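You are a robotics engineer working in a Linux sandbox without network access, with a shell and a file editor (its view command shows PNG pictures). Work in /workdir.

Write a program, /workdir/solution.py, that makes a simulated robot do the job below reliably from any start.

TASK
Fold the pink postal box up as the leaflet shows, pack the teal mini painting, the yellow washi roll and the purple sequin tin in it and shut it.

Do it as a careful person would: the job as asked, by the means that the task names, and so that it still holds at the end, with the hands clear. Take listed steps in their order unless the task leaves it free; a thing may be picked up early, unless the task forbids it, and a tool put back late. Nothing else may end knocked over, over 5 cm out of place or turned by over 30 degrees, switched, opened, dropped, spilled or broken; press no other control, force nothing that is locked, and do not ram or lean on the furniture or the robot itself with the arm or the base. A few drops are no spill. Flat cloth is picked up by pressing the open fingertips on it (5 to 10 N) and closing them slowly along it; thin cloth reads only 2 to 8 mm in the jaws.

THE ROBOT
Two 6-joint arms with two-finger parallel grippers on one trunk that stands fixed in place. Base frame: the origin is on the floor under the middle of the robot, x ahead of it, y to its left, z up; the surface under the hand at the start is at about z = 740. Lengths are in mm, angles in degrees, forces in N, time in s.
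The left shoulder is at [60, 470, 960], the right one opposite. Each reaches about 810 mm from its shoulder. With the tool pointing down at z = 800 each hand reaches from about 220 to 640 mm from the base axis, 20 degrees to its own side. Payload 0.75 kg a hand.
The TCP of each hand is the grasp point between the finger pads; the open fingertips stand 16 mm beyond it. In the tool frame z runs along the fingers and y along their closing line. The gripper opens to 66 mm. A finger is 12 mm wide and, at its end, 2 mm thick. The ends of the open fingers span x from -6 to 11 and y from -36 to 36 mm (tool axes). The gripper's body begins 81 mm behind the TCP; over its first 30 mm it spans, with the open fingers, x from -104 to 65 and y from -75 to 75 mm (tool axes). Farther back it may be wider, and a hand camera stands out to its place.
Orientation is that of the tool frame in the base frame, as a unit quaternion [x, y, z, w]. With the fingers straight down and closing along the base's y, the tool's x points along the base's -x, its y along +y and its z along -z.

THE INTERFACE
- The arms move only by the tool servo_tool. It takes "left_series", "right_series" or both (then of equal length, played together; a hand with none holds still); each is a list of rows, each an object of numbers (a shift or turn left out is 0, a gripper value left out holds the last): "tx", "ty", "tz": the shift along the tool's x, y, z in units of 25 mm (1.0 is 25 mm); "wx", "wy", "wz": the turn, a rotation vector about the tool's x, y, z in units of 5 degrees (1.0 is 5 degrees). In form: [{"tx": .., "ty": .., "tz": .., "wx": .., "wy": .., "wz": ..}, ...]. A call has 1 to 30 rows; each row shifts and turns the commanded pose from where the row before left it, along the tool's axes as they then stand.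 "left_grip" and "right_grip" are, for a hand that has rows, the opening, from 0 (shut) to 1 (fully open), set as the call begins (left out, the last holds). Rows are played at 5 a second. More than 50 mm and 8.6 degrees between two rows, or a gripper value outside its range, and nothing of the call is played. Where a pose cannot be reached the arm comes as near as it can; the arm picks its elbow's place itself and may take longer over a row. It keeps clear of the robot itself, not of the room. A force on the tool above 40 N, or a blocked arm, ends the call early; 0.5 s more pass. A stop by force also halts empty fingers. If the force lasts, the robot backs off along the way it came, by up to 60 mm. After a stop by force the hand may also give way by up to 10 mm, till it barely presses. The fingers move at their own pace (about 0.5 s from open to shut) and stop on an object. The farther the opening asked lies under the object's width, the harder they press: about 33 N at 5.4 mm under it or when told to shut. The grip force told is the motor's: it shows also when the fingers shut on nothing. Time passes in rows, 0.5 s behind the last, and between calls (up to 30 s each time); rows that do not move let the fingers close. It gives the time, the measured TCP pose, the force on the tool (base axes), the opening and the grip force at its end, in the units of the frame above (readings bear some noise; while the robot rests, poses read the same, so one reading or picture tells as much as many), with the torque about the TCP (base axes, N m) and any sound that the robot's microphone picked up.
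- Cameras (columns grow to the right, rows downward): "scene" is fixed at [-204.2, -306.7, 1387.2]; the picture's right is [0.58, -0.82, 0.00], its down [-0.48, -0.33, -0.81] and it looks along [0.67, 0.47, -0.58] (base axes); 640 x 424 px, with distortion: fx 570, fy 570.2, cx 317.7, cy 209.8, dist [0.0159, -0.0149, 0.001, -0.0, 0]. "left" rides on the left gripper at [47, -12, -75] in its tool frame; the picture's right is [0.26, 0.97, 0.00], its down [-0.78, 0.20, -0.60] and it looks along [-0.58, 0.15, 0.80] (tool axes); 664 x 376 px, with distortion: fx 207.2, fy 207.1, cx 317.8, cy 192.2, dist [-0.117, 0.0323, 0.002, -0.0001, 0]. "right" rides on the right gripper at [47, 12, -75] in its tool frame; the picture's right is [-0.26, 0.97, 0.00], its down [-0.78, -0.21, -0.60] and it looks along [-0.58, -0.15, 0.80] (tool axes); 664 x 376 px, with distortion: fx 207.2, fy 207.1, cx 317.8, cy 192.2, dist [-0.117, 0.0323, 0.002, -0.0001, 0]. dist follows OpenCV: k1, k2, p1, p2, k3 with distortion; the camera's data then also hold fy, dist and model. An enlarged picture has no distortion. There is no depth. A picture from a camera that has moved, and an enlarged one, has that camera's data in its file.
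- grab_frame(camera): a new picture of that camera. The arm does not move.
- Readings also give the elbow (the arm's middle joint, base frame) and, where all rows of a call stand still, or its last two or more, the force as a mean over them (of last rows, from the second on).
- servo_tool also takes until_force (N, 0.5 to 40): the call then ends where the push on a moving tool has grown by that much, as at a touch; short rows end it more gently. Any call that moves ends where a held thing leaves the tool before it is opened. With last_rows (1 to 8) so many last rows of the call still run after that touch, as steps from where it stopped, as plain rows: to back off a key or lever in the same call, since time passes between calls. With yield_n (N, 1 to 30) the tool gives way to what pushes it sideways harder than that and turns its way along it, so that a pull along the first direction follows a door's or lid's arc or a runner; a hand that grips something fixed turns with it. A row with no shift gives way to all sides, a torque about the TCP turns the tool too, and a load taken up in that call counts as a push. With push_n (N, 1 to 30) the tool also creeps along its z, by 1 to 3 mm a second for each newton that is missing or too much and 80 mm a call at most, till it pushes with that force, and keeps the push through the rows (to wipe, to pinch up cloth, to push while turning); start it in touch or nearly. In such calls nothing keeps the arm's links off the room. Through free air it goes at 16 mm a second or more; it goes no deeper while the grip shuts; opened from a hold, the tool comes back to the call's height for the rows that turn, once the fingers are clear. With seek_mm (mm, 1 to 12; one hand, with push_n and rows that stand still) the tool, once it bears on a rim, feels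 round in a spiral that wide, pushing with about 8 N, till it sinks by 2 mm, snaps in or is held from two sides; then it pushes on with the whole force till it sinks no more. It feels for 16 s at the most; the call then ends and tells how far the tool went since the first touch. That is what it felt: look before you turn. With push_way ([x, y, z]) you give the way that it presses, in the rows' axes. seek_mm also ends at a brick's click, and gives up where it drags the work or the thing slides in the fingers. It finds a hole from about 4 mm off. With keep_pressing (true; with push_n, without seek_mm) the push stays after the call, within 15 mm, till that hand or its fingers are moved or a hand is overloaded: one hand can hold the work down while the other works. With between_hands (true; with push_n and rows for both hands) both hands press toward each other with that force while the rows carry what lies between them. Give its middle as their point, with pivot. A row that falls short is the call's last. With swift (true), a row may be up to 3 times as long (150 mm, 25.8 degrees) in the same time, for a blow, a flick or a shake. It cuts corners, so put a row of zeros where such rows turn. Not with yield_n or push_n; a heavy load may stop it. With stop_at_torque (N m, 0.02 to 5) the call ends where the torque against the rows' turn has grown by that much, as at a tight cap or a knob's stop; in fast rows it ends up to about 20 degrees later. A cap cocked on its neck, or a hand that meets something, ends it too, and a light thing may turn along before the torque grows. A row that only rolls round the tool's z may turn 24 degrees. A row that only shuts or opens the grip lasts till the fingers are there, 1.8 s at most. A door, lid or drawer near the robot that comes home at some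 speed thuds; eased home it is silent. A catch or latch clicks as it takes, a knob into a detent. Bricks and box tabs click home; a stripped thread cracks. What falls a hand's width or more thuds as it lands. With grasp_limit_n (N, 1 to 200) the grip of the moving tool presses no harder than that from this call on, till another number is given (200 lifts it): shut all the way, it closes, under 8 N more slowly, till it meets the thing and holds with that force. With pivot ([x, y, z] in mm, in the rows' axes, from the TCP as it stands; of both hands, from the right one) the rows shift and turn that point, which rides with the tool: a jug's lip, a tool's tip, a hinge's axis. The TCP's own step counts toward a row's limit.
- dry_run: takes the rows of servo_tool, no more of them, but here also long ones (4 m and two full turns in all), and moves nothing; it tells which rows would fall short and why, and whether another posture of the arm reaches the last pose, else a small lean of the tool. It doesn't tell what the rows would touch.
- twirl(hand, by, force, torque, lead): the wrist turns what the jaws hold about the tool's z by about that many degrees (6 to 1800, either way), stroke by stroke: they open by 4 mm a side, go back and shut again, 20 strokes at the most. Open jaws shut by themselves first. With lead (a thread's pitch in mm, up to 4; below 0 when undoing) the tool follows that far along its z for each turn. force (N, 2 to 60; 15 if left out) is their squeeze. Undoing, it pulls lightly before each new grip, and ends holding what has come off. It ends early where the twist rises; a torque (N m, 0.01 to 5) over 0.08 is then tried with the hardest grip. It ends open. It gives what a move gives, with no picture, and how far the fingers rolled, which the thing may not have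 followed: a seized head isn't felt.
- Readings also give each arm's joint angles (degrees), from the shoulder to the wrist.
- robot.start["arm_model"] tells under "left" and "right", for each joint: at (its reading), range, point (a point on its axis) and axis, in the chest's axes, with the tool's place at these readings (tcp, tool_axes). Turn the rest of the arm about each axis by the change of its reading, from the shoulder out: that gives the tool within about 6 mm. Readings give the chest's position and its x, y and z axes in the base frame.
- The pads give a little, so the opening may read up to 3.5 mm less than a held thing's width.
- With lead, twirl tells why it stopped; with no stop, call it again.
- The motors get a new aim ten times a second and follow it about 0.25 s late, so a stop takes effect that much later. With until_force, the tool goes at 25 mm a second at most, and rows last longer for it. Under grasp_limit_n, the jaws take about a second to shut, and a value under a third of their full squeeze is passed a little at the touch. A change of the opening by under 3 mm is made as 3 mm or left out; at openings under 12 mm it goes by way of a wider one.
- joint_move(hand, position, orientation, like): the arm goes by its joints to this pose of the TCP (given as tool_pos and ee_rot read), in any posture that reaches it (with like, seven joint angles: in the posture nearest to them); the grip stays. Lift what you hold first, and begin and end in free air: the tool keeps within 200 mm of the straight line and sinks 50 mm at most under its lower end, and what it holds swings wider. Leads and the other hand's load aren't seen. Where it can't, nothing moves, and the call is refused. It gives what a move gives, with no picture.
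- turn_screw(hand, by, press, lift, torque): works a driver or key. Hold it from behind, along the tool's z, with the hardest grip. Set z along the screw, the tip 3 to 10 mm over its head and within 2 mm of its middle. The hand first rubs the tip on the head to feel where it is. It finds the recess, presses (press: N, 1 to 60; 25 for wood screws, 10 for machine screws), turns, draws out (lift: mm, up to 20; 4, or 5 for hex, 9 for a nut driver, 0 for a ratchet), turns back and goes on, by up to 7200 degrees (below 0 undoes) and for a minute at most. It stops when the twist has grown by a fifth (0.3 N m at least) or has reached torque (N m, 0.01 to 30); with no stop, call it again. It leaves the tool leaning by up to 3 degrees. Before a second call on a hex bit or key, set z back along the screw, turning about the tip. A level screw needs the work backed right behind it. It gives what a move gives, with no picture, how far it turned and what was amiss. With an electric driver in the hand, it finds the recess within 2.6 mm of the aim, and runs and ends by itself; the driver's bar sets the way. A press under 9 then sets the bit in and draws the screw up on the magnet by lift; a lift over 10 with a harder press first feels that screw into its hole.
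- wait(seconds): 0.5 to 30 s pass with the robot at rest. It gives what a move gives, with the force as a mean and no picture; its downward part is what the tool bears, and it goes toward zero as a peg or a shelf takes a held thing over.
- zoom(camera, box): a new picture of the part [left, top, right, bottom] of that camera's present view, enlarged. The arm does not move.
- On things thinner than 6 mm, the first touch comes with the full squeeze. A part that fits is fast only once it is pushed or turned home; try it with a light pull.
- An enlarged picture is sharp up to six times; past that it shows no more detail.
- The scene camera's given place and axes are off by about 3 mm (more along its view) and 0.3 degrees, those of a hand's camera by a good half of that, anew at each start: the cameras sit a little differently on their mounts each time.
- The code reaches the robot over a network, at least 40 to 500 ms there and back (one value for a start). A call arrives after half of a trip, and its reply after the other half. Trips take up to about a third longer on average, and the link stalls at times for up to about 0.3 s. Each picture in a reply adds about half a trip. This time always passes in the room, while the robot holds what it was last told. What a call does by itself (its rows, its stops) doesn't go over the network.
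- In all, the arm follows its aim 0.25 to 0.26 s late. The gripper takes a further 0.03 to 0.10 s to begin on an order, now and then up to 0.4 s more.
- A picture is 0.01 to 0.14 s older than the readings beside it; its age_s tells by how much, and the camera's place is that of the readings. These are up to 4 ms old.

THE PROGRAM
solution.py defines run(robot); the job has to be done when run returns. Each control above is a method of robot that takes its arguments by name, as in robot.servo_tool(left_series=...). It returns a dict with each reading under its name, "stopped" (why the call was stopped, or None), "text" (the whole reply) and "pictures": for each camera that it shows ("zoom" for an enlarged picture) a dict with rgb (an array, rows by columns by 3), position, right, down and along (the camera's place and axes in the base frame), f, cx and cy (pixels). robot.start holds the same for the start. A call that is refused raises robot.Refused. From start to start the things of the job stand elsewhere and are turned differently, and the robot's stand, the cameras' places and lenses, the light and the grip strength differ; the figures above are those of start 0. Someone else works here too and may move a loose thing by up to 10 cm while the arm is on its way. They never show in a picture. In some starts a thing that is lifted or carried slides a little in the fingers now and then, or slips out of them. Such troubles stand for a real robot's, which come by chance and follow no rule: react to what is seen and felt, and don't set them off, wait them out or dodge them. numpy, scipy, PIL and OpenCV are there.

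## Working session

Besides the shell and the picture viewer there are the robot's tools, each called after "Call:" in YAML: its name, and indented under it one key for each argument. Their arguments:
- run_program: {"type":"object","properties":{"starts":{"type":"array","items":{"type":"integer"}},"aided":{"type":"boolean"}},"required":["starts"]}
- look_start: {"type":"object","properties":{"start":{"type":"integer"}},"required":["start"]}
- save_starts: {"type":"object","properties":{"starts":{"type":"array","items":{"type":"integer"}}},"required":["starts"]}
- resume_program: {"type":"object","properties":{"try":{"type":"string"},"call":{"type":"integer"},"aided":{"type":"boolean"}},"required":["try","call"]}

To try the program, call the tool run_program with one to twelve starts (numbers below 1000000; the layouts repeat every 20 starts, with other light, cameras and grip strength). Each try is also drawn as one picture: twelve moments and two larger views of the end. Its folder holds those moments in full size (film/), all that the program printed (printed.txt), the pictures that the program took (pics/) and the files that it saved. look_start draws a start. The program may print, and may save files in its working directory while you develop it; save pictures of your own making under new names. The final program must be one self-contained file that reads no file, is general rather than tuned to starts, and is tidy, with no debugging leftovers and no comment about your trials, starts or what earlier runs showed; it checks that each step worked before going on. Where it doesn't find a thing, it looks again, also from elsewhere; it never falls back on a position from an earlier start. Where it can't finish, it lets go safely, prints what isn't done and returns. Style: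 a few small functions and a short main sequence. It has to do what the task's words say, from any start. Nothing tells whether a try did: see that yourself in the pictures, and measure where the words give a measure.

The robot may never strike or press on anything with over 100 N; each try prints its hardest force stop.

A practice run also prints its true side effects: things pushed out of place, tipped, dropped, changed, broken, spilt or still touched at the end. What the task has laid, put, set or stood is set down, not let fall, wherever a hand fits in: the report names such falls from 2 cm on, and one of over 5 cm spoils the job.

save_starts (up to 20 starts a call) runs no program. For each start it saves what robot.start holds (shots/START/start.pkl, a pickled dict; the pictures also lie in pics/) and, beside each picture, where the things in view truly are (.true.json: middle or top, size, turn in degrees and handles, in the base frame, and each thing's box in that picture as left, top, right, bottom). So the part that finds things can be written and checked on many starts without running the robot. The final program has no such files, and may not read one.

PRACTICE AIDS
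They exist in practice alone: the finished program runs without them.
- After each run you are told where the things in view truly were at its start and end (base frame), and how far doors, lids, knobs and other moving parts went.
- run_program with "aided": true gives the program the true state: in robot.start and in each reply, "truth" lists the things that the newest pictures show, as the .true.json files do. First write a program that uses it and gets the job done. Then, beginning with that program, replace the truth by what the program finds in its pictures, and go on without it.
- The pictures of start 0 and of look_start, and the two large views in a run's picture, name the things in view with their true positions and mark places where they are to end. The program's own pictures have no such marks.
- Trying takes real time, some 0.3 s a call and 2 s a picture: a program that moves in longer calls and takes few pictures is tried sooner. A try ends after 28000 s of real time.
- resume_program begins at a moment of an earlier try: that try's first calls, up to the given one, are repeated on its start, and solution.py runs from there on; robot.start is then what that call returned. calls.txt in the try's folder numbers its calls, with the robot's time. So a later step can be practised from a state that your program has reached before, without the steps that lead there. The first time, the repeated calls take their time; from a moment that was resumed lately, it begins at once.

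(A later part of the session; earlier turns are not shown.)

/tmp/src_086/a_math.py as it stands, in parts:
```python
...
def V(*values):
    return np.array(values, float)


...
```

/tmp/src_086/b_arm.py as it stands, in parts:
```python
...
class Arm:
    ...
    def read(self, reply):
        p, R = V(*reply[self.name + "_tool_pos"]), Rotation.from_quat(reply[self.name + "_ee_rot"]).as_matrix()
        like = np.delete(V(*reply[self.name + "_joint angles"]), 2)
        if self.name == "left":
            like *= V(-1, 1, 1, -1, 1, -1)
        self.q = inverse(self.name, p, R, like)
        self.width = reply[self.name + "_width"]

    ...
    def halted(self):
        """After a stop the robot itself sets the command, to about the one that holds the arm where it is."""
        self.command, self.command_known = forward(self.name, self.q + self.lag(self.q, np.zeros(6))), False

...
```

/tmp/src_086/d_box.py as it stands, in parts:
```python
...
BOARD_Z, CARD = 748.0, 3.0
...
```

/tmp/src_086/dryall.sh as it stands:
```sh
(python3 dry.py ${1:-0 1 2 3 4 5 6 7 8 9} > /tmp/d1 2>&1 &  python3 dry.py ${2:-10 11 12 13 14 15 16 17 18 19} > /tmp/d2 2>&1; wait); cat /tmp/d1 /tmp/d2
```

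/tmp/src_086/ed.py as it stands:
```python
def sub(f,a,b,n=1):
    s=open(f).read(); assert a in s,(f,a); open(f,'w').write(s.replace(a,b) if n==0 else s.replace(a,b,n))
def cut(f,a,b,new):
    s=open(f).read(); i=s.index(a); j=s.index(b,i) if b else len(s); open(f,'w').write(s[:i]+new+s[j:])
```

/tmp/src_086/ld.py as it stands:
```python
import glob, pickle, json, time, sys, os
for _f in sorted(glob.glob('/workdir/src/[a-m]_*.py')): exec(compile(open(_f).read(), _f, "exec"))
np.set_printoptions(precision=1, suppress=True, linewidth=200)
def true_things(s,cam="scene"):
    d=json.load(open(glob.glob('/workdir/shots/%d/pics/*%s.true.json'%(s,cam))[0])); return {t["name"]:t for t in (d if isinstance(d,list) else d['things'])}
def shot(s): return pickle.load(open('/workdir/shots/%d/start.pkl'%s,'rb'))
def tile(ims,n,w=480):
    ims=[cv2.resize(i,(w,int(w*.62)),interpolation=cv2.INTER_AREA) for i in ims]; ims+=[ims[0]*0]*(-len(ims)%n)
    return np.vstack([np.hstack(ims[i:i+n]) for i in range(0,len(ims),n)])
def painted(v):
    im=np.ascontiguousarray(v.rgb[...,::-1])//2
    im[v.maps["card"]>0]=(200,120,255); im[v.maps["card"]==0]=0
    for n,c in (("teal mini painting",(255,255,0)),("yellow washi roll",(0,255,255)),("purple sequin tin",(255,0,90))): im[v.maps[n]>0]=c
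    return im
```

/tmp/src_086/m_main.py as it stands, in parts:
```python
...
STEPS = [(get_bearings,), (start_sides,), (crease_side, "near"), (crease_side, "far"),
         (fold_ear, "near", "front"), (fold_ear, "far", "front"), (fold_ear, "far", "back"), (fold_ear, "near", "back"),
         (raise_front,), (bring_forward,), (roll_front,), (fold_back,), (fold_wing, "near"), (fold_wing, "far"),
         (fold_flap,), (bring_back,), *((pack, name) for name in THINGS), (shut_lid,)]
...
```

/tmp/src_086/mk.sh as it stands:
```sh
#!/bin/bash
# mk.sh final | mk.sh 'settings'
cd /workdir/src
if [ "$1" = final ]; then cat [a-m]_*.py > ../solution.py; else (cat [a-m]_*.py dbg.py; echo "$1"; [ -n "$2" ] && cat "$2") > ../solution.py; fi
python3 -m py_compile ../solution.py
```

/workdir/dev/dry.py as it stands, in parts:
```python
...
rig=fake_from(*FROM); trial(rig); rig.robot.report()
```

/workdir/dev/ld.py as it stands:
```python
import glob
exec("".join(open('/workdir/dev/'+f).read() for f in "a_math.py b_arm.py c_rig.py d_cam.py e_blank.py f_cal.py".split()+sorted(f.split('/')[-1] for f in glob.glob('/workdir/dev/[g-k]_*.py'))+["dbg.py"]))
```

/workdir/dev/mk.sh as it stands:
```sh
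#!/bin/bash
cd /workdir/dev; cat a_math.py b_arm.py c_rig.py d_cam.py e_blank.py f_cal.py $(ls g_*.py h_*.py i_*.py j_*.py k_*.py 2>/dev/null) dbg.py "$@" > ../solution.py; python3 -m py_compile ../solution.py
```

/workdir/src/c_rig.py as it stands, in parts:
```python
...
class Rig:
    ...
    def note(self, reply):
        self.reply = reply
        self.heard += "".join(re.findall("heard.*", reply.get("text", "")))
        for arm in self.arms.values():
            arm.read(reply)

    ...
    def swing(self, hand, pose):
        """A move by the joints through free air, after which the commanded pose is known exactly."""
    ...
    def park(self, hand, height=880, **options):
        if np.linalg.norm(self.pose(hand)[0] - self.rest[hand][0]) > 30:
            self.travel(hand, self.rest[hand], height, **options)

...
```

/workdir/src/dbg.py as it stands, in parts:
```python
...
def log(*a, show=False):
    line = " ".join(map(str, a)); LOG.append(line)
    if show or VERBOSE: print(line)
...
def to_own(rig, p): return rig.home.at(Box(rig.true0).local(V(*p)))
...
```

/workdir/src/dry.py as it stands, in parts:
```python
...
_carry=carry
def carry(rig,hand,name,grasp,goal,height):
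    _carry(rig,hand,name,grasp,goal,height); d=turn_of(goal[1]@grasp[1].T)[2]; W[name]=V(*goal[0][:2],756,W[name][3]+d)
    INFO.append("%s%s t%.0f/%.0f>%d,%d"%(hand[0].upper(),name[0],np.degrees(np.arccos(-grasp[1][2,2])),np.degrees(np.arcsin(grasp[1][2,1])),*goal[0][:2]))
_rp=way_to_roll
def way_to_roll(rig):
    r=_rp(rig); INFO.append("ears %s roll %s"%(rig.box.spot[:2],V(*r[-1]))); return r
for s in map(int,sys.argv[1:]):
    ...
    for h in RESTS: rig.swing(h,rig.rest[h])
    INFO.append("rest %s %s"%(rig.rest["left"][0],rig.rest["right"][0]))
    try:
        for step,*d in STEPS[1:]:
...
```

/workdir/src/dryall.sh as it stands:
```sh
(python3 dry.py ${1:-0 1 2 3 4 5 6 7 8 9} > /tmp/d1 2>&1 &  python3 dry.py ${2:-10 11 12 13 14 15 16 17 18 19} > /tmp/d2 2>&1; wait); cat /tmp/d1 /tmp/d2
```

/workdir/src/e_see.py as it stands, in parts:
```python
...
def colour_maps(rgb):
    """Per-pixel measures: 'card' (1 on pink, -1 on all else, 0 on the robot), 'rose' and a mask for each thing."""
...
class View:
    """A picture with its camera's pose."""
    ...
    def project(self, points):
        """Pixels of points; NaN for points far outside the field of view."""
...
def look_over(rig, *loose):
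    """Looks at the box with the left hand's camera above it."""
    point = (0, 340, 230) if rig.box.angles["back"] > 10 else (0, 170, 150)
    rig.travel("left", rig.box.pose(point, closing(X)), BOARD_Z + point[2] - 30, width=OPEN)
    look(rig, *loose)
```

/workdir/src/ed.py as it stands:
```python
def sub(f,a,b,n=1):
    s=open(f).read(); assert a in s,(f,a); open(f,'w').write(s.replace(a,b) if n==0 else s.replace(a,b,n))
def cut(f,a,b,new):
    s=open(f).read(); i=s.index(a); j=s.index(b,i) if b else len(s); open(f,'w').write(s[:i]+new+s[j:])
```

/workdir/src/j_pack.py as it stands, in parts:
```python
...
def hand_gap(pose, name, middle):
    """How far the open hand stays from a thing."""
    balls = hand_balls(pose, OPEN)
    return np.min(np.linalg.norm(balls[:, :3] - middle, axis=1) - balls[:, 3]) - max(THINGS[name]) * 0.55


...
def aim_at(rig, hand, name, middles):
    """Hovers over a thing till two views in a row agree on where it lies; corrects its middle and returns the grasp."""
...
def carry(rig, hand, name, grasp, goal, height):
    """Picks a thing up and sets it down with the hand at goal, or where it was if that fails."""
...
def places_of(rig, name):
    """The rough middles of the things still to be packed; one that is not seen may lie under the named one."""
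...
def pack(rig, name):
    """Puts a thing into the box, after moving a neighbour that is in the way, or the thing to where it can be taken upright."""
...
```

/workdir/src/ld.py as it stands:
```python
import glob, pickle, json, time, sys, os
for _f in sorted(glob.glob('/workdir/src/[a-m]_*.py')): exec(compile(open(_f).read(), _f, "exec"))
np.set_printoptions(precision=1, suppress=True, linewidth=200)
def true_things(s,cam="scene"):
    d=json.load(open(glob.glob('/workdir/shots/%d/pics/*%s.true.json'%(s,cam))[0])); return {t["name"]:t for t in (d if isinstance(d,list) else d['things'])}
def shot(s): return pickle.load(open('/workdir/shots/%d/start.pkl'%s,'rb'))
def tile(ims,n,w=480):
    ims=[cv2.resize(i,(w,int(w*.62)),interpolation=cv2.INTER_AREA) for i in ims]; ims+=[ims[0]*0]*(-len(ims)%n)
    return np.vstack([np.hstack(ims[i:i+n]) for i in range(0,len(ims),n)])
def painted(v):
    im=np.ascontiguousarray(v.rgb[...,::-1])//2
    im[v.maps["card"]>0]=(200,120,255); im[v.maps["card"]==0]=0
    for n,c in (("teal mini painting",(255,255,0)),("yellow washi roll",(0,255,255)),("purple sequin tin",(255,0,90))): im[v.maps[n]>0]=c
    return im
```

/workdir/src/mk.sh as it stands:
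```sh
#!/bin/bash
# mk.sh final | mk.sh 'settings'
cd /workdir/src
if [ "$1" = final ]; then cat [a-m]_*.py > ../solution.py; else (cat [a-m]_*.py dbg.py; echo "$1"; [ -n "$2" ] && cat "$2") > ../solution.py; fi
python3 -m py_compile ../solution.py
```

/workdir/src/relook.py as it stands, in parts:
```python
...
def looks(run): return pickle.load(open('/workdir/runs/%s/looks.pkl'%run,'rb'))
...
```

```bash
cd /workdir/src && python3 - <<'E'
exec(open('ed.py').read())
sub('dry.py','''    _carry(rig,hand,name,grasp,goal,height); d=''','''    g=min([99]+[hand_gap(grasp,n,W[n][:3]) for n in W if n!=name]); _carry(rig,hand,name,grasp,goal,height); d=''')
sub('dry.py','''"%s%s t%.0f/%.0f>%d,%d"%(hand[0].upper(),name[0],''','''"%s%s g%d t%.0f/%.0f>%d,%d"%(hand[0].upper(),name[0],g,''')
sub('dry.py','''    INFO.append("rest %s %s"%(rig.rest["left"][0],rig.rest["right"][0]))
''','')
sub('dry.py','''INFO.append("ears %s roll %s"%(rig.box.spot[:2],V(*r[-1]))); ''','')
E
bash dryall.sh | cut -c1-200 | grep -v '^ *| t'
```

```text
0 [420. 243.   0.] Rt g52 t0/0>285,60 Lt g39 t0/0>378,224 Ly g99 t0/0>390,249 Rp g99 t0/0>285,-20 Lp g99 t0/0>438,223
     lift_side:58 left pitch -5; lift_side:61 left pitch -3; lift_side:62 left pitch -5; lift_front:216 right pitch -6; lift_front:218 right pitch -1 | t 976
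1 [405. 175.   0.] Rt g85 t4/-2>300,0 Lt g83 t0/0>378,224 Ry g99 t0/0>280,-20 Ly g99 t0/0>390,249 Rp g99 t20/0>320,20 Lp g99 t0/0>438,223
     lift_side:58 left pitch -4; lift_side:61 left pitch -3; lift_side:62 left pitch -5; lift_front:216 right pitch -6; lift_front:218 right pitch -1 | t 995
2 [464. 196.   0.] Rt g61 t12/-11>409,20 Lt g47 t0/0>378,224 Ly g68 t36/2>349,20 Ly g88 t0/0>390,249 Rp g99 t0/0>329,-20 Lp g99 t0/0>438,223
     lift_side:58 left pitch -6; lift_side:61 left pitch -5; lift_side:62 left pitch -6; lift_front:216 right pitch -5 | t 1018
3 [406. 126.  -1.] Rt g75 t0/0>280,-20 Lt g99 t0/0>378,222 Ry g99 t0/0>280,-20 Ly g99 t0/0>390,247 Rp g99 t0/0>280,-20 Lp g99 t0/0>438,221
     lift_side:58 left pitch -4; lift_side:61 left pitch -3; lift_side:62 left pitch -5; lift_front:216 right pitch -6; lift_front:218 right pitch -1 | t 1009
4 [457. 131.   0.] Rt g51 t0/0>322,-20 Lt g99 t0/0>378,224 Ry g96 t16/2>322,20 Ly g99 t0/0>390,249 Rp g99 t0/0>322,-20 Lp g99 t0/0>438,223
     lift_side:58 left pitch -6; lift_side:61 left pitch -4; lift_side:62 left pitch -6; lift_front:216 right pitch -6 | t 994
5 [455. 266.  -1.] Rt g48 t0/0>320,60 Lt g10 t0/0>378,224 Ly g17 t0/0>390,249 Rp g99 t0/0>320,-20 Lp g99 t0/0>438,223
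     lift_side:58 left pitch -7; lift_side:61 left pitch -5; lift_side:62 left pitch -8; lift_front:216 right pitch -6; set_down:86 right j2 -2; set_down:88 right j2 -3; set_down:90 right j2 -2 | t 97
6 [456.  88.   0.] Rt g43 t0/0>321,0 Lt g76 t0/0>378,184 Ry g99 t12/-1>321,0 Ly g59 t0/0>390,209 Rp g99 t0/0>321,-20 Lp g99 t0/0>438,183
     lift_side:58 left j2 -4; lift_side:61 left j2 -4; lift_side:58 left pitch -6; lift_side:61 left pitch -4; lift_side:62 left pitch -6; lift_front:216 right pitch -6 | t 1016
7 [407. 137.  -1.] Rt g83 t0/0>280,-20 Lt g99 t0/0>378,224 Ry g25 t0/0>280,-20 Ly g99 t0/0>390,249 Rp g99 t0/0>280,-20 Lp g99 t0/0>438,223
     lift_side:58 left pitch -4; lift_side:61 left pitch -3; lift_side:62 left pitch -5; lift_front:216 right pitch -6; lift_front:218 right pitch -1 | t 997
8 [405. 254.   0.] Rt g53 t0/0>280,-20 Lt g53 t0/0>378,224 Ry g88 t0/0>280,-20 Ly g99 t0/0>390,249 Rp g99 t0/0>280,-20 Lp g99 t0/0>438,223
     lift_side:58 left pitch -5; lift_side:61 left pitch -3; lift_side:62 left pitch -6; lift_front:216 right pitch -6; lift_front:218 right pitch -1 | t 999
9 [360. 220.  -1.] Rt g29 t0/0>280,-20 Lt g36 t0/0>338,224 Ry g80 t0/0>280,-20 Ly g99 t0/0>350,249 Rp g99 t0/0>280,-20 Lp g99 t0/0>398,223
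     lift_side:58 left pitch -1; lift_side:62 left pitch -2; lift_front:216 right pitch -6; lift_front:218 right pitch -1 | t 1005
10 [358. 238.   2.] Rt g25 t0/0>320,0 Lt g52 t0/0>338,224 Ry g56 t0/0>280,-20 Ly g99 t0/0>350,249 Rp g99 t0/0>280,-20 Lp g99 t0/0>398,223
     lift_front:216 right pitch -6; lift_front:218 right pitch -1 | t 1012
11 [357. 182.   0.] Rt g28 t0/0>320,-20 Lt g95 t0/0>338,224 Ry g84 t0/0>280,-20 Ly g99 t0/0>350,249 Rp g99 t0/0>280,-20 Lp g99 t0/0>398,223
     lift_front:216 right pitch -6; lift_front:218 right pitch -1 | t 1016
12 [413.  68.  -1.] Rt g45 t0/0>280,-20 Lt g89 t0/0>378,164 Ry g99 t0/0>280,-20 Ly g90 t0/0>390,189 Rp g99 t0/0>280,-20 Lp g99 t0/0>438,163
     lift_side:58 left pitch -4; lift_side:61 left pitch -3; lift_side:62 left pitch -5; lift_front:216 right pitch -6; lift_front:218 right pitch -1; carry:96 right leaflet -6 | t 996
13 [404. 235.   1.] Rt g83 t0/0>280,-20 Lt g99 t0/0>378,224 Ly g99 t8/0>300,40 Ly g99 t0/0>390,249 Rp g99 t0/0>280,-20 Lp g99 t0/0>438,223
     lift_side:58 left pitch -4; lift_side:61 left pitch -3; lift_side:62 left pitch -5; lift_front:216 right pitch -6; lift_front:218 right pitch -1 | t 1009
14 [399. 179.   0.] Rt g51 t0/0>280,-20 Lt g99 t0/0>377,224 Ry g42 t0/0>280,-20 Ly g99 t0/0>389,249 Rp g99 t12/1>300,0 Lp g99 t0/0>437,223
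     lift_side:58 left pitch -4; lift_side:61 left pitch -2; lift_side:62 left pitch -5; lift_front:216 right pitch -6; lift_front:218 right pitch -1 | t 998
15 [420.  93.   0.] Rt g83 t0/0>345,0 Lt g99 t0/0>378,189 Ry g62 t0/0>285,-20 Ly g99 t0/0>390,214 Rp g99 t0/0>285,-20 Lp g99 t0/0>438,188
     lift_side:58 left pitch -4; lift_side:61 left pitch -3; lift_side:62 left pitch -5; lift_front:216 right pitch -6; lift_front:218 right pitch -1 | t 1007
16 [406. 261.   0.] Rt g77 t20/-1>360,0 Lt g19 t0/0>378,224 Ly g81 t0/0>390,249 Rp g99 t0/0>280,-20 Lp g99 t0/0>438,223
     lift_side:58 left pitch -5; lift_side:61 left pitch -3; lift_side:62 left pitch -6; lift_front:216 right pitch -6; lift_front:218 right pitch -1 | t 1001
17 [350. 184.   0.] Rt g56 t0/0>320,0 Lt g44 t0/0>338,224 Ry g99 t0/0>300,0 Ly g34 t0/0>350,249 Rp g99 t0/0>280,-20 Lp g99 t0/0>398,223
     lift_front:216 right pitch -6; lift_front:218 right pitch -1 | t 1005
18 [453. 237.   1.] Rt g28 t0/0>318,40 Lt g23 t0/0>378,224 Ry g99 t12/1>338,60 Ly g29 t0/0>390,249 Rp g99 t0/0>318,-20 Lp g99 t0/0>438,223
     lift_side:58 left pitch -5; lift_side:61 left pitch -4; lift_side:62 left pitch -6; lift_front:216 right pitch -6 | t 996
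19 [370. 293.   0.] Rt g24 t4/-4>320,0 Lt g99 t0/0>348,224 Ly g30 t16/0>320,20 Ly g99 t0/0>360,249 Lp g96 t0/0>408,223
     lift_side:58 left pitch -11; lift_side:61 left pitch -1; lift_side:62 left pitch -6; look_over:183 left pitch -8; raise_side:94 left pitch -1; lift_front:216 right pitch -6; lift_front:218 right 
```

```bash
cd /workdir/src && ./mk.sh 'TRIES=4; Rig.locked = LATCHED'
```

```text
(no output)
```

Call:
resume_program:
  try: "094_start1018"
  call: 403
  aided: true

```text
start 1018: the program ran to its end; ended at 1618 s after 136 calls; force stops 0; side effects: none; picture: runs/099_start1018/film.png
truly, at the start (base frame, mm): pink postal box middle [453.0, 237.0, 749.0], turned 1.0 degrees; teal mini painting middle [413.0, -121.0, 756.0], turned 126.0 degrees; pink postal box inside top [453.0, 239.0, 751.0], turned 1.0 degrees; yellow washi roll middle [563.0, -103.0, 756.0], turned 164.0 degrees; purple sequin tin middle [362.0, -36.0, 756.0], turned -64.0 degrees; pink postal box left front ear middle [347.0, 143.0, 749.0], turned to -0.0 degrees (shut 90.0, open 0.0); pink postal box left side middle [346.0, 236.0, 749.0], turned to -0.0 degrees (shut 90.0, open 0.0); pink postal box front wall middle [454.0, 135.0, 749.0], turned to -0.0 degrees (shut 90.0, open 0.0); pink postal box wall top middle [454.0, 97.0, 749.0], turned to 0.0 degrees (shut 90.0, open 0.0); parcel project board middle [438.0, 244.0, 744.0], turned -89.0 degrees; pink postal box inner wall middle [455.0, 59.0, 749.0], turned to 0.0 degrees (shut 90.0, open 0.0); pink postal box left back ear middle [346.0, 329.0, 749.0], turned to 0.0 degrees (shut 90.0, open 0.0); pink postal box back wall middle [452.0, 339.0, 749.0], turned to -0.0 degrees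 (shut 90.0, open 0.0); pink postal box right front ear middle [560.0, 146.0, 749.0], turned to -0.0 degrees (shut 90.0, open 0.0); pink postal box right side middle [560.0, 238.0, 749.0], turned to -0.0 degrees (shut 90.0, open 0.0); pink postal box left lid wing middle [359.0, 438.0, 749.0], turned to 0.0 degrees (shut 90.0, open 0.0)
truly, at the end (base frame, mm): pink postal box middle [404.0, 212.0, 749.0], turned -1.0 degrees; pink postal box inside top [404.0, 213.0, 751.0], turned -1.0 degrees; pink postal box left lid wing middle [337.0, 217.0, 793.0], turned to 91.3 degrees (shut 90.0, open 0.0); pink postal box left side middle [333.0, 212.0, 785.0], turned to 91.0 degrees (shut 90.0, open 0.0); pink postal box left back ear middle [363.0, 275.0, 784.0], turned to 90.7 degrees (shut 90.0, open 0.0); pink postal box lid middle [404.0, 219.0, 818.0], turned to 93.4 degrees (shut 90.0, open 0.0); pink postal box back wall middle [405.0, 279.0, 785.0], turned to 88.3 degrees (shut 90.0, open 0.0); pink postal box wall top middle [403.0, 148.0, 819.0], turned to 94.7 degrees (shut 90.0, open 0.0); pink postal box left front ear middle [362.0, 149.0, 784.0], turned to 89.6 degrees (shut 90.0, open 0.0); pink postal box lid flap middle [403.0, 156.0, 786.0], turned to 86.6 degrees (shut 90.0, open 0.0); pink postal box inner wall middle [403.0, 152.0, 784.0], turned to 84.7 degrees (shut 90.0, open 0.0); pink postal box right back ear middle [447.0, 274.0, 785.0], turned to 90.1 degrees (shut 90.0, open 0.0); pink postal box front wall middle [403.0, 145.0, 785.0], turned to 89.6 degrees (shut 90.0, open 0.0); pink postal box right lid wing middle [470.0, 215.0, 793.0], turned to 91.6 degrees (shut 90.0, open 0.0)
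truly, parts that move: pink postal box left front ear turns from 90 (shut) to 0 (open) degrees: -0 at the start, -0 to 89.6 on the way, 89.6 at the end; pink postal box left side turns from 90 (shut) to 0 (open) degrees: -0 at the start, -0 to 91 on the way, 91 at the end; pink postal box front wall turns from 90 (shut) to 0 (open) degrees: -0 at the start, -0 to 89.7 on the way, 89.6 at the end; pink postal box wall top turns from 90 (shut) to 0 (open) degrees: 0 at the start, 0 to 95 on the way, 94.7 at the end; pink postal box inner wall turns from 90 (shut) to 0 (open) degrees: 0 at the start, 0 to 86.6 on the way, 84.7 at the end; pink postal box left back ear turns from 90 (shut) to 0 (open) degrees: 0 at the start, 0 to 93.1 on the way, 90.7 at the end; pink postal box back wall turns from 90 (shut) to 0 (open) degrees: -0 at the start, -0 to 90.4 on the way, 88.3 at the end; pink postal box right front ear turns from 90 (shut) to 0 (open) degrees: -0 at the start, -0 to 89.6 on the way, 89.6 at the end
resume [(np.float64(0.39), '094_start1018', 16), (np.float64(0.39), '098_start1018', 16)]
DONE
steps 16:403 17:440 18:474 19:511 END call 539 real 311 s
```

```bash
cd /workdir/src && grep -E "^\[(42[0-9]|47[5-9]|48[0-3])\]" ../runs/098_start1018/log.txt | cut -c1-60; cat > /tmp/mid.py <<'E'
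_load = load
def load(robot, run, step):
    rig = _load(robot, run, step); rig.note(robot.start)
    for a in rig.arms.values(): a.halted()
    for h in rig.arms: rig.swing(h, rig.rest[h])
    return rig
E
./mk.sh 'TRIES=3; Rig.locked = LATCHED; FROM=("098_start1018",16)' /tmp/mid.py
```

```text
[421] let_go:1568 R w23.9 f-2,-3,-0 e22,-41,1 | 
[422] let_go:1568 R w23.9 f-1,-2,-7 e-2,-2,-9 | 
[423] let_go:1569 R w23.9 f-12,-22,-8 e-2,0,-4 | 
[424] let_go:1569 | 
[425] let_go:1569 R w23.9 f9,5,5 | 
[426] look_over:718 L w66.0 f-0,4,-3 | 
[427] look_over:718 | 
[428] look_over:718 L w66.0 f-11,-4,-2 | 
[478] let_go:1568 L w23.9 f-3,2,3 | 
[479] let_go:1568 L w23.9 f-0,0,-8 | 
[480] let_go:1569 L w23.9 f4,-3,-5 | 
[481] look_over:718 L w66.0 f-12,-4,-3 | 
```

Call:
resume_program:
  try: "098_start1018"
  call: 425
  aided: true

```text
start 1018: the program ran to its end; ended at 1518 s after 83 calls; force stops 0; side effects: order canvas on the floor; order canvas was dropped, not set down; picture: runs/100_start1018/film.png
truly, at the start (base frame, mm): pink postal box middle [453.0, 237.0, 749.0], turned 1.0 degrees; teal mini painting middle [413.0, -121.0, 756.0], turned 126.0 degrees; pink postal box inside top [453.0, 239.0, 751.0], turned 1.0 degrees; yellow washi roll middle [563.0, -103.0, 756.0], turned 164.0 degrees; purple sequin tin middle [362.0, -36.0, 756.0], turned -64.0 degrees; pink postal box left front ear middle [347.0, 143.0, 749.0], turned to -0.0 degrees (shut 90.0, open 0.0); pink postal box left side middle [346.0, 236.0, 749.0], turned to -0.0 degrees (shut 90.0, open 0.0); pink postal box front wall middle [454.0, 135.0, 749.0], turned to -0.0 degrees (shut 90.0, open 0.0); pink postal box wall top middle [454.0, 97.0, 749.0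], turned to 0.0 degrees (shut 90.0, open 0.0); parcel project board middle [438.0, 244.0, 744.0], turned -89.0 degrees; pink postal box inner wall middle [455.0, 59.0, 749.0], turned to 0.0 degrees (shut 90.0, open 0.0); pink postal box left back ear middle [346.0, 329.0, 749.0], turned to 0.0 degrees (shut 90.0, open 0.0); pink postal box back wall middle [452.0, 339.0, 749.0], turned to -0.0 degrees (shut 90.0, open 0.0); pink postal box right front ear middle [560.0, 146.0, 749.0], turned to -0.0 degrees (shut 90.0, open 0.0); pink postal box right side middle [560.0, 238.0, 749.0], turned to -0.0 degrees (shut 90.0, open 0.0); pink postal box left lid wing middle [359.0, 438.0, 749.0], turned to 0.0 degrees (shut 90.0, open 0.0)
truly, at the end (base frame, mm): pink postal box middle [404.0, 219.0, 749.0], turned -1.0 degrees; teal mini painting middle [284.0, -400.0, 8.0], turned 80.0 degrees; pink postal box inside top [404.0, 221.0, 751.0], turned -1.0 degrees; yellow washi roll middle [563.0, -103.0, 756.0], turned 164.0 degrees; purple sequin tin middle [362.0, -36.0, 756.0], turned -64.0 degrees; pink postal box left lid wing middle [340.0, 411.0, 808.0], turned to 91.4 degrees (shut 90.0, open 0.0); pink postal box left side middle [333.0, 220.0, 785.0], turned to 91.0 degrees (shut 90.0, open 0.0); pink postal box left back ear middle [363.0, 281.0, 784.0], turned to 93.1 degrees (shut 90.0, open 0.0); pink postal box wall top middle [403.0, 156.0, 819.0], turned to 92.8 degrees (shut 90.0, open 0.0); pink postal box left front ear middle [362.0, 156.0, 784.0], turned to 89.6 degrees (shut 90.0, open 0.0); pink postal box lid flap middle [407.0, 475.0, 828.0], turned to 70.5 degrees (shut 90.0, open 0.0); pink postal box lid middle [406.0, 413.0, 783.0],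 turned to -0.8 degrees (shut 90.0, open 0.0); pink postal box back wall middle [405.0, 320.0, 759.0], turned to 15.0 degrees (shut 90.0, open 0.0); pink postal box inner wall middle [403.0, 159.0, 784.0], turned to 86.6 degrees (shut 90.0, open 0.0); pink postal box front wall middle [403.0, 152.0, 785.0], turned to 89.6 degrees (shut 90.0, open 0.0); pink postal box right back ear middle [447.0, 280.0, 785.0], turned to 93.8 degrees (shut 90.0, open 0.0)
truly, parts that move: pink postal box left front ear turns from 90 (shut) to 0 (open) degrees: -0 at the start, -0 to 89.6 on the way, 89.6 at the end; pink postal box left side turns from 90 (shut) to 0 (open) degrees: -0 at the start, -0 to 91 on the way, 91 at the end; pink postal box front wall turns from 90 (shut) to 0 (open) degrees: -0 at the start, -0 to 89.6 on the way, 89.6 at the end; pink postal box wall top turns from 90 (shut) to 0 (open) degrees: 0 at the start, 0 to 92.8 on the way, 92.8 at the end; pink postal box inner wall turns from 90 (shut) to 0 (open) degrees: 0 at the start, 0 to 86.6 on the way, 86.6 at the end; pink postal box left back ear turns from 90 (shut) to 0 (open) degrees: 0 at the start, 0 to 93.1 on the way, 93.1 at the end; pink postal box back wall turns from 90 (shut) to 0 (open) degrees: -0 at the start, -0 to 15 on the way, 15 at the end; pink postal box right front ear turns from 90 (shut) to 0 (open) degrees: -0 at the start, -0 to 89.6 on the way, 89.6 at the end
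FAILED [429] step 16 teal mini painting pack:1568/places_of:1554 the teal mini painting was not found
FAILED [456] step 16 teal mini painting pack:1568/places_of:1554 the teal mini painting was not found
FAILED [483] step 16 teal mini painting pack:1568/places_of:1554 the teal mini painting was not found
steps 16:405 END call 486 real 158 s
```

Call:
resume_program:
  try: "098_start1018"
  call: 480
  aided: true

```text
start 1018: the program ran to its end; ended at 1648 s after 83 calls; force stops 0; side effects: order canvas on the floor; order canvas was dropped, not set down; picture: runs/101_start1018/film.png
truly, at the start (base frame, mm): pink postal box middle [453.0, 237.0, 749.0], turned 1.0 degrees; teal mini painting middle [413.0, -121.0, 756.0], turned 126.0 degrees; pink postal box inside top [453.0, 239.0, 751.0], turned 1.0 degrees; yellow washi roll middle [563.0, -103.0, 756.0], turned 164.0 degrees; purple sequin tin middle [362.0, -36.0, 756.0], turned -64.0 degrees; pink postal box left front ear middle [347.0, 143.0, 749.0], turned to -0.0 degrees (shut 90.0, open 0.0); pink postal box left side middle [346.0, 236.0, 749.0], turned to -0.0 degrees (shut 90.0, open 0.0); pink postal box front wall middle [454.0, 135.0, 749.0], turned to -0.0 degrees (shut 90.0, open 0.0); pink postal box wall top middle [454.0, 97.0, 749.0], turned to 0.0 degrees (shut 90.0, open 0.0); parcel project board middle [438.0, 244.0, 744.0], turned -89.0 degrees; pink postal box inner wall middle [455.0, 59.0, 749.0], turned to 0.0 degrees (shut 90.0, open 0.0); pink postal box left back ear middle [346.0, 329.0, 749.0], turned to 0.0 degrees (shut 90.0, open 0.0); pink postal box back wall middle [452.0, 339.0, 749.0], turned to -0.0 degrees (shut 90.0,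 open 0.0); pink postal box right front ear middle [560.0, 146.0, 749.0], turned to -0.0 degrees (shut 90.0, open 0.0); pink postal box right side middle [560.0, 238.0, 749.0], turned to -0.0 degrees (shut 90.0, open 0.0); pink postal box left lid wing middle [359.0, 438.0, 749.0], turned to 0.0 degrees (shut 90.0, open 0.0)
truly, at the end (base frame, mm): pink postal box middle [404.0, 219.0, 749.0], turned -1.0 degrees; teal mini painting middle [254.0, -401.0, 8.0], turned 90.0 degrees; pink postal box inside top [404.0, 221.0, 751.0], turned -1.0 degrees; yellow washi roll middle [563.0, -103.0, 756.0], turned 164.0 degrees; purple sequin tin middle [364.0, -36.0, 756.0], turned -60.0 degrees; pink postal box left lid wing middle [340.0, 411.0, 807.0], turned to 91.4 degrees (shut 90.0, open 0.0); pink postal box left side middle [333.0, 220.0, 785.0], turned to 91.0 degrees (shut 90.0, open 0.0); pink postal box left back ear middle [363.0, 281.0, 784.0], turned to 93.1 degrees (shut 90.0, open 0.0); pink postal box wall top middle [403.0, 156.0, 819.0], turned to 92.8 degrees (shut 90.0, open 0.0); pink postal box left front ear middle [362.0, 156.0, 784.0], turned to 89.6 degrees (shut 90.0, open 0.0); pink postal box lid flap middle [407.0, 475.0, 828.0], turned to 70.5 degrees (shut 90.0, open 0.0); pink postal box lid middle [406.0, 413.0, 783.0], turned to -0.8 degrees (shut 90.0, open 0.0); pink postal box back wall middle [405.0, 320.0, 759.0], turned to 15.0 degrees (shut 90.0, open 0.0); pink postal box inner wall middle [403.0, 159.0, 784.0], turned to 86.6 degrees (shut 90.0, open 0.0); pink postal box front wall middle [403.0, 152.0, 785.0], turned to 89.6 degrees (shut 90.0, open 0.0); pink postal box right back ear middle [447.0, 280.0, 785.0], turned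 to 93.8 degrees (shut 90.0, open 0.0)
truly, parts that move: pink postal box left front ear turns from 90 (shut) to 0 (open) degrees: -0 at the start, -0 to 89.6 on the way, 89.6 at the end; pink postal box left side turns from 90 (shut) to 0 (open) degrees: -0 at the start, -0 to 91 on the way, 91 at the end; pink postal box front wall turns from 90 (shut) to 0 (open) degrees: -0 at the start, -0 to 89.6 on the way, 89.6 at the end; pink postal box wall top turns from 90 (shut) to 0 (open) degrees: 0 at the start, 0 to 92.8 on the way, 92.8 at the end; pink postal box inner wall turns from 90 (shut) to 0 (open) degrees: 0 at the start, 0 to 86.6 on the way, 86.6 at the end; pink postal box left back ear turns from 90 (shut) to 0 (open) degrees: 0 at the start, 0 to 93.1 on the way, 93.1 at the end; pink postal box back wall turns from 90 (shut) to 0 (open) degrees: -0 at the start, -0 to 15 on the way, 15 at the end; pink postal box right front ear turns from 90 (shut) to 0 (open) degrees: -0 at the start, -0 to 89.6 on the way, 89.6 at the end
FAILED [429] step 16 teal mini painting pack:1568/places_of:1554 the teal mini painting was not found
FAILED [456] step 16 teal mini painting pack:1568/places_of:1554 the teal mini painting was not found
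FAILED [483] step 16 teal mini painting pack:1568/places_of:1554 the teal mini painting was not found
steps 16:405 END call 486 real 206 s
```

```bash
cd /workdir/src; head -12 ../runs/100_start1018/log.txt | cut -c1-220; sed -n '415,430p' ../runs/100_start1018/calls.txt | cut -c1-160; ls ../runs/100_start1018/pics | head -8
```

```text
[404] load:1788 | box=404,219,749,-1,0 Sn=91 ebn=93 ebf=94 F=90 T=93 I=87 B=15 L=-1 fl=70 wn=91 wf=92 painting=268,-400,1083,90,6 roll=563,-103,756,164,0 tin=362,-36,756,-64,0
[405] load:1788 | 
STEP 16 pack teal mini painting call 405 clock 1318.9
[406] look_over:718 L w66.0 f-11,-4,-3 | Sf=90
[409] look:710 L w66.0 f-2,8,-9 | 
[410]   LOOK [405.4 214.7  -0.4] err [ 3.1 -2.9  0.1] T=78(-15) I=97(+11) B=14(-1) ebn=86(-8)
[412] spot_things:841 R w66.0 f-8,-13,-6 | efn=90 eff=90 painting=284,-400,8,80,0 heard: thud
[414] spot_things:843 R w66.0 f10,5,4 e0,3,-0 | 
[415] spot_things:841 R w66.0 f-17,-22,-11 | 
[417] spot_things:843 R w66.0 f10,6,6 | 
[418] spot_things:841 R w66.0 f1,-1,7 | 
[420] spot_things:843 R w66.0 f-0,2,-8 | 
415 1297.3 s servo_tool
416 1299.5 s servo_tool
417 1302.9 s servo_tool
418 1303.3 s zoom
419 1304.0 s grab_frame
420 1304.6 s grab_frame
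421 1306.2 s servo_tool
422 1307.7 s servo_tool
423 1310.0 s servo_tool
424 1311.7 s joint_move
425 1316.6 s servo_tool
426 1317.7 s joint_move
427 1318.9 s joint_move
428 1325.4 s servo_tool
429 1325.8 s grab_frame
430 1326.5 s grab_frame
486_left.json
486_left.png
487_right.json
487_right.png
490_zoom.json
490_zoom.png
491_scene.json
491_scene.png
```

```bash
cd /workdir/src && cat > /tmp/stage.py <<'E'
ONCE = []
def staged(rig, name):
    if not ONCE:
        look_over(rig, "back"); middles = places_of(rig, name)
        grasp = aim_at(rig, "right", name, middles); tin = to_own(rig, rig.robot.T["purple sequin tin"]["centre"])
        way = grasp[1][:, 1] * np.sign(grasp[1][:, 1] @ (grasp[0] - tin))
        goal = V(*tin[:2], grasp[0][2]) + (16 * Z + 6 * way if KIND == "on" else 53 * way), grasp[1]
        carry(rig, "right", name, grasp, goal, BOARD_Z + 45); rig.park("right"); ONCE.append(1); log("STAGED", show=True)
    pack(rig, name)
STEPS[16] = (staged, STEPS[16][1])
E
./mk.sh 'TRIES=3; Rig.locked = LATCHED; KIND="by"; UNTIL=19' /tmp/stage.py
```

```text
(no output)
```

Call:
resume_program:
  try: "094_start1018"
  call: 403
  aided: true

```text
start 1018: the program ran to its end; ended at 1636 s after 160 calls; force stops 0; side effects: none; picture: runs/102_start1018/film.png
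truly, at the start (base frame, mm): pink postal box middle [453.0, 237.0, 749.0], turned 1.0 degrees; teal mini painting middle [413.0, -121.0, 756.0], turned 126.0 degrees; pink postal box inside top [453.0, 239.0, 751.0], turned 1.0 degrees; yellow washi roll middle [563.0, -103.0, 756.0], turned 164.0 degrees; purple sequin tin middle [362.0, -36.0, 756.0], turned -64.0 degrees; pink postal box left front ear middle [347.0, 143.0, 749.0], turned to -0.0 degrees (shut 90.0, open 0.0); pink postal box left side middle [346.0, 236.0, 749.0], turned to -0.0 degrees (shut 90.0, open 0.0); pink postal box front wall middle [454.0, 135.0, 749.0], turned to -0.0 degrees (shut 90.0, open 0.0); pink postal box wall top middle [454.0, 97.0, 749.0], turned to 0.0 degrees (shut 90.0, open 0.0); parcel project board middle [438.0, 244.0, 744.0], turned -89.0 degrees; pink postal box inner wall middle [455.0, 59.0, 749.0], turned to 0.0 degrees (shut 90.0, open 0.0); pink postal box left back ear middle [346.0, 329.0, 749.0], turned to 0.0 degrees (shut 90.0, open 0.0); pink postal box back wall middle [452.0, 339.0, 749.0], turned to -0.0 degrees (shut 90.0, open 0.0); pink postal box right front ear middle [560.0, 146.0, 749.0], turned to -0.0 degrees (shut 90.0, open 0.0); pink postal box right side middle [560.0, 238.0, 749.0], turned to -0.0 degrees (shut 90.0, open 0.0); pink postal box left lid wing middle [359.0, 438.0, 749.0], turned to 0.0 degrees (shut 90.0, open 0.0)
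truly, at the end (base frame, mm): pink postal box middle [404.0, 219.0, 749.0], turned -1.0 degrees; teal mini painting middle [386.0, 199.0, 759.0], turned 90.0 degrees; pink postal box inside top [404.0, 221.0, 751.0], turned -1.0 degrees; yellow washi roll middle [395.0, 250.0, 759.0], turned 164.0 degrees; purple sequin tin middle [444.0, 221.0, 759.0], turned -5.0 degrees; pink postal box left side middle [333.0, 220.0, 785.0], turned to 91.0 degrees (shut 90.0, open 0.0); pink postal box wall top middle [403.0, 155.0, 819.0], turned to 92.8 degrees (shut 90.0, open 0.0); pink postal box left front ear middle [362.0, 156.0, 784.0], turned to 89.6 degrees (shut 90.0, open 0.0); pink postal box left back ear middle [363.0, 282.0, 784.0], turned to 91.2 degrees (shut 90.0, open 0.0); pink postal box inner wall middle [403.0, 159.0, 784.0], turned to 86.6 degrees (shut 90.0, open 0.0); pink postal box front wall middle [403.0, 152.0, 785.0], turned to 89.6 degrees (shut 90.0, open 0.0); pink postal box right back ear middle [447.0, 280.0, 785.0], turned to 93.8 degrees (shut 90.0, open 0.0); pink postal box right front ear middle [445.0, 155.0, 785.0], turned to 89.6 degrees (shut 90.0, open 0.0); pink postal box right side middle [476.0, 218.0, 785.0], turned to 89.7 degrees (shut 90.0, open 0.0); pink postal box back wall middle [405.0, 319.0, 759.0], turned to 15.0 degrees (shut 90.0, open 0.0); parcel project board middle [438.0, 243.0, 744.0], turned -89.0 degrees
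truly, parts that move: pink postal box left front ear turns from 90 (shut) to 0 (open) degrees: -0 at the start, -0 to 89.6 on the way, 89.6 at the end; pink postal box left side turns from 90 (shut) to 0 (open) degrees: -0 at the start, -0 to 91 on the way, 91 at the end; pink postal box front wall turns from 90 (shut) to 0 (open) degrees: -0 at the start, -0 to 89.6 on the way, 89.6 at the end; pink postal box wall top turns from 90 (shut) to 0 (open) degrees: 0 at the start, 0 to 92.8 on the way, 92.8 at the end; pink postal box inner wall turns from 90 (shut) to 0 (open) degrees: 0 at the start, 0 to 86.6 on the way, 86.6 at the end; pink postal box left back ear turns from 90 (shut) to 0 (open) degrees: 0 at the start, 0 to 93.1 on the way, 91.2 at the end; pink postal box back wall turns from 90 (shut) to 0 (open) degrees: -0 at the start, -0 to 15 on the way, 15 at the end; pink postal box right front ear turns from 90 (shut) to 0 (open) degrees: -0 at the start, -0 to 89.6 on the way, 89.6 at the end
resume [(np.float64(0.39), '094_start1018', 16), (np.float64(0.39), '098_start1018', 16)]
STAGED
FAILED [511] step 17 yellow washi roll pack:1572/aim_at:1461/measure_thing:1435/fit_thing:1720/fit_thing:857 the yellow washi roll is not where it was
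steps 16:403 17:483 18:540 19:563 END call 563 real 267 s
```

```bash
cd /workdir/src && sed -n '/STAGED/,/STEP 18/p' ../runs/102_start1018/log.txt | grep -E "SPOT|painting=|tin=|roll=|FAILED|STEP" | grep -v "set_down:147[0-9].*w4[0-9]" | cut -c1-170 | head -40; ./mk.sh 'TRIES=3; Rig.locked = LATCHED; KIND="on"; UNTIL=17' /tmp/stage.py
```

```text
[429]   SPOT painting [412. -67.] err [20.3 15.1] roll [562. -97.] err [-0.8  6.5] tin [361. -37.] err [0.4 0.2]
[440] carry:1489 R w38.2 f11,20,-5 e-2,-1,-4 | tin=315,-21,786,-64,0
[442] set_down:1475 R w38.2 f1,4,4 | tin=317,-19,771,-64,1
[443] set_down:1477 R w38.2 f1,1,7 | tin=316,-21,756,-64,0
[450]   SPOT painting [406. -70.] err [14.3 12.1] roll [ 559. -100.] err [-3.8  3.5] tin [316. -22.] err [0.5 0.4]
[457] carry:1489 R w49.2 f-14,-21,1 | painting=396,-20,789,95,0
[467]   SPOT painting [412. -13.] err [15.5  8.1] roll [ 559. -100.] err [-3.8  3.5] tin [316. -22.] err [0.5 0.4]
[473] carry:1486 L w49.5 f-13,20,6 | painting=397,-18,756,95,0
[474] carry:1489 L w49.5 f13,-10,-4 e3,0,-3 | painting=389,223,845,89,3
[478] set_down:1478 L w56.4 f2,-1,6 e-2,3,-5 | painting=386,224,759,90,0
[481] push_aside:1546 L w0.0 f10,-9,-8 | painting=386,199,759,90,0
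STEP 17 pack yellow washi roll call 483 clock 1448.8
[492]   SPOT roll [ 559. -100.] err [-3.8  3.5] tin [316. -22.] err [0.5 0.4]
[499] carry:1489 R w40.2 f14,20,-6 e-3,-3,-8 | roll=392,14,781,-165,1
[509]   SPOT roll [394.  20.] err [-1.4  3.1] tin [316. -22.] err [0.5 0.4]
FAILED [511] step 17 yellow washi roll pack:1572/aim_at:1461/measure_thing:1435/fit_thing:1720/fit_thing:857 the yellow washi roll is not where it was
[526]   SPOT roll [394.  20.] err [-1.4  3.1] tin [316. -22.] err [0.5 0.4]
[532] carry:1486 L w40.0 f-11,16,12 e2,-1,8 | roll=399,20,756,-165,0
[533] carry:1489 L w40.0 f11,-8,-5 | roll=397,249,847,165,0
STEP 18 pack purple sequin tin call 540 clock 1582.5
```

Call:
resume_program:
  try: "094_start1018"
  call: 403
  aided: true

```text
start 1018: the program ran to its end; ended at 1445 s after 74 calls; force stops 0; side effects: none; picture: runs/103_start1018/film.png
truly, at the start (base frame, mm): pink postal box middle [453.0, 237.0, 749.0], turned 1.0 degrees; teal mini painting middle [413.0, -121.0, 756.0], turned 126.0 degrees; pink postal box inside top [453.0, 239.0, 751.0], turned 1.0 degrees; yellow washi roll middle [563.0, -103.0, 756.0], turned 164.0 degrees; purple sequin tin middle [362.0, -36.0, 756.0], turned -64.0 degrees; pink postal box left front ear middle [347.0, 143.0, 749.0], turned to -0.0 degrees (shut 90.0, open 0.0); pink postal box left side middle [346.0, 236.0, 749.0], turned to -0.0 degrees (shut 90.0, open 0.0); pink postal box front wall middle [454.0, 135.0, 749.0], turned to -0.0 degrees (shut 90.0, open 0.0); pink postal box wall top middle [454.0, 97.0, 749.0], turned to 0.0 degrees (shut 90.0, open 0.0); parcel project board middle [438.0, 244.0, 744.0], turned -89.0 degrees; pink postal box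 inner wall middle [455.0, 59.0, 749.0], turned to 0.0 degrees (shut 90.0, open 0.0); pink postal box left back ear middle [346.0, 329.0, 749.0], turned to 0.0 degrees (shut 90.0, open 0.0); pink postal box back wall middle [452.0, 339.0, 749.0], turned to -0.0 degrees (shut 90.0, open 0.0); pink postal box right front ear middle [560.0, 146.0, 749.0], turned to -0.0 degrees (shut 90.0, open 0.0); pink postal box right side middle [560.0, 238.0, 749.0], turned to -0.0 degrees (shut 90.0, open 0.0); pink postal box left lid wing middle [359.0, 438.0, 749.0], turned to 0.0 degrees (shut 90.0, open 0.0)
truly, at the end (base frame, mm): pink postal box middle [404.0, 219.0, 749.0], turned -1.0 degrees; teal mini painting middle [388.0, 199.0, 759.0], turned -89.0 degrees; pink postal box inside top [404.0, 221.0, 751.0], turned -1.0 degrees; yellow washi roll middle [563.0, -103.0, 756.0], turned 164.0 degrees; purple sequin tin middle [362.0, -37.0, 756.0], turned -64.0 degrees; pink postal box left side middle [333.0, 220.0, 785.0], turned to 91.0 degrees (shut 90.0, open 0.0); pink postal box wall top middle [403.0, 155.0, 819.0], turned to 92.8 degrees (shut 90.0, open 0.0); pink postal box left back ear middle [363.0, 281.0, 784.0], turned to 93.1 degrees (shut 90.0, open 0.0); pink postal box left front ear middle [362.0, 156.0, 784.0], turned to 89.6 degrees (shut 90.0, open 0.0); pink postal box inner wall middle [403.0, 159.0, 784.0], turned to 86.6 degrees (shut 90.0, open 0.0); pink postal box front wall middle [403.0, 152.0, 785.0], turned to 89.6 degrees (shut 90.0, open 0.0); pink postal box right back ear middle [447.0, 280.0, 785.0], turned to 93.8 degrees (shut 90.0, open 0.0); pink postal box right front ear middle [445.0, 155.0, 785.0], turned to 89.6 degrees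 (shut 90.0, open 0.0); pink postal box right side middle [476.0, 218.0, 785.0], turned to 89.7 degrees (shut 90.0, open 0.0); pink postal box back wall middle [405.0, 320.0, 759.0], turned to 15.0 degrees (shut 90.0, open 0.0); parcel project board middle [438.0, 243.0, 744.0], turned -89.0 degrees
truly, parts that move: pink postal box left front ear turns from 90 (shut) to 0 (open) degrees: -0 at the start, -0 to 89.6 on the way, 89.6 at the end; pink postal box left side turns from 90 (shut) to 0 (open) degrees: -0 at the start, -0 to 91 on the way, 91 at the end; pink postal box front wall turns from 90 (shut) to 0 (open) degrees: -0 at the start, -0 to 89.6 on the way, 89.6 at the end; pink postal box wall top turns from 90 (shut) to 0 (open) degrees: 0 at the start, 0 to 92.8 on the way, 92.8 at the end; pink postal box inner wall turns from 90 (shut) to 0 (open) degrees: 0 at the start, 0 to 86.6 on the way, 86.6 at the end; pink postal box left back ear turns from 90 (shut) to 0 (open) degrees: 0 at the start, 0 to 93.1 on the way, 93.1 at the end; pink postal box back wall turns from 90 (shut) to 0 (open) degrees: -0 at the start, -0 to 15 on the way, 15 at the end; pink postal box right front ear turns from 90 (shut) to 0 (open) degrees: -0 at the start, -0 to 89.6 on the way, 89.6 at the end
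resume [(np.float64(0.39), '094_start1018', 16), (np.float64(0.39), '098_start1018', 16)]
STAGED
steps 16:403 17:477 END call 477 real 119 s
```

```bash
cd /workdir/src && grep -E "^\[(50[0-9]|51[01]|52[6-9]|53[0-2])\]" ../runs/102_start1018/log.txt | cut -c1-140; cat > /tmp/v.py <<'E'
exec(open('ld.py').read())
L=pickle.load(open('/workdir/runs/102_start1018/looks.pkl','rb')); S=pickle.loads(pickle.load(open('/workdir/runs/102_start1018/states.pkl','rb'))[17])
ims=[]
for l in L:
    if 'name' in l and l['n'] in (511,528):
        d=l['views'][0]; v=View.__new__(View); v.__dict__.update(d); v.rgb=cv2.imdecode(d['rgb'],1); v.maps=colour_maps(v.rgb*S['rig']['gains']['left'])
        im=np.ascontiguousarray(v.rgb[...,::-1]); cv2.circle(im,tuple(v.project(l['middle']).astype(int).tolist()),4,(0,0,255),2); ims+=[im,painted(v)]
cv2.imwrite('/tmp/v.png',tile(ims,2,440))
E
python3 /tmp/v.py
```

```text
[500]   THING yellow washi roll [391.8  13.9 780.    3.4] err [ 0.4  1.  -1. ] -12
[501] set_down:1475 R w40.2 f-11,-17,4 | roll=395,19,770,-166,1
[502] set_down:1477 R w40.2 f3,4,10 | roll=396,18,756,-166,0
[503] set_down:1478 R w47.8 f3,5,9 | 
[504] set_down:1479 R w48.3 f-2,-2,-8 e-1,-1,-4 | 
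[505] pass_on:1560 R w48.3 f2,3,-9 | 
[507] spot_things:841 R w66.0 f-7,-13,-4 | 
[509] spot_things:843 R w66.0 f9,5,2 | 
[509]   SPOT roll [394.  20.] err [-1.4  3.1] tin [316. -22.] err [0.5 0.4]
[510] measure_thing:1434 L w66.0 f2,-4,5 | 
[526] spot_things:843 R w66.0 f9,5,7 | 
[526]   SPOT roll [394.  20.] err [-1.4  3.1] tin [316. -22.] err [0.5 0.4]
[527] measure_thing:1434 L w66.0 f2,-4,5 | 
[528]   THING yellow washi roll [397.3  21.2 743.3 150.6] err [  2.    4.3 -12.7] -43
[529] aim_at:1465 L w66.0 f3,-3,6 | 
[530]   THING yellow washi roll [398.4  19.3 742.9  37.6] err [  3.1   2.4 -13.1] 24
[531] carry:1485 L w65.8 f-3,2,12 e1,-0,7 | 
[532] carry:1486 L w40.0 f-11,16,12 e2,-1,8 | roll=399,20,756,-165,0
```

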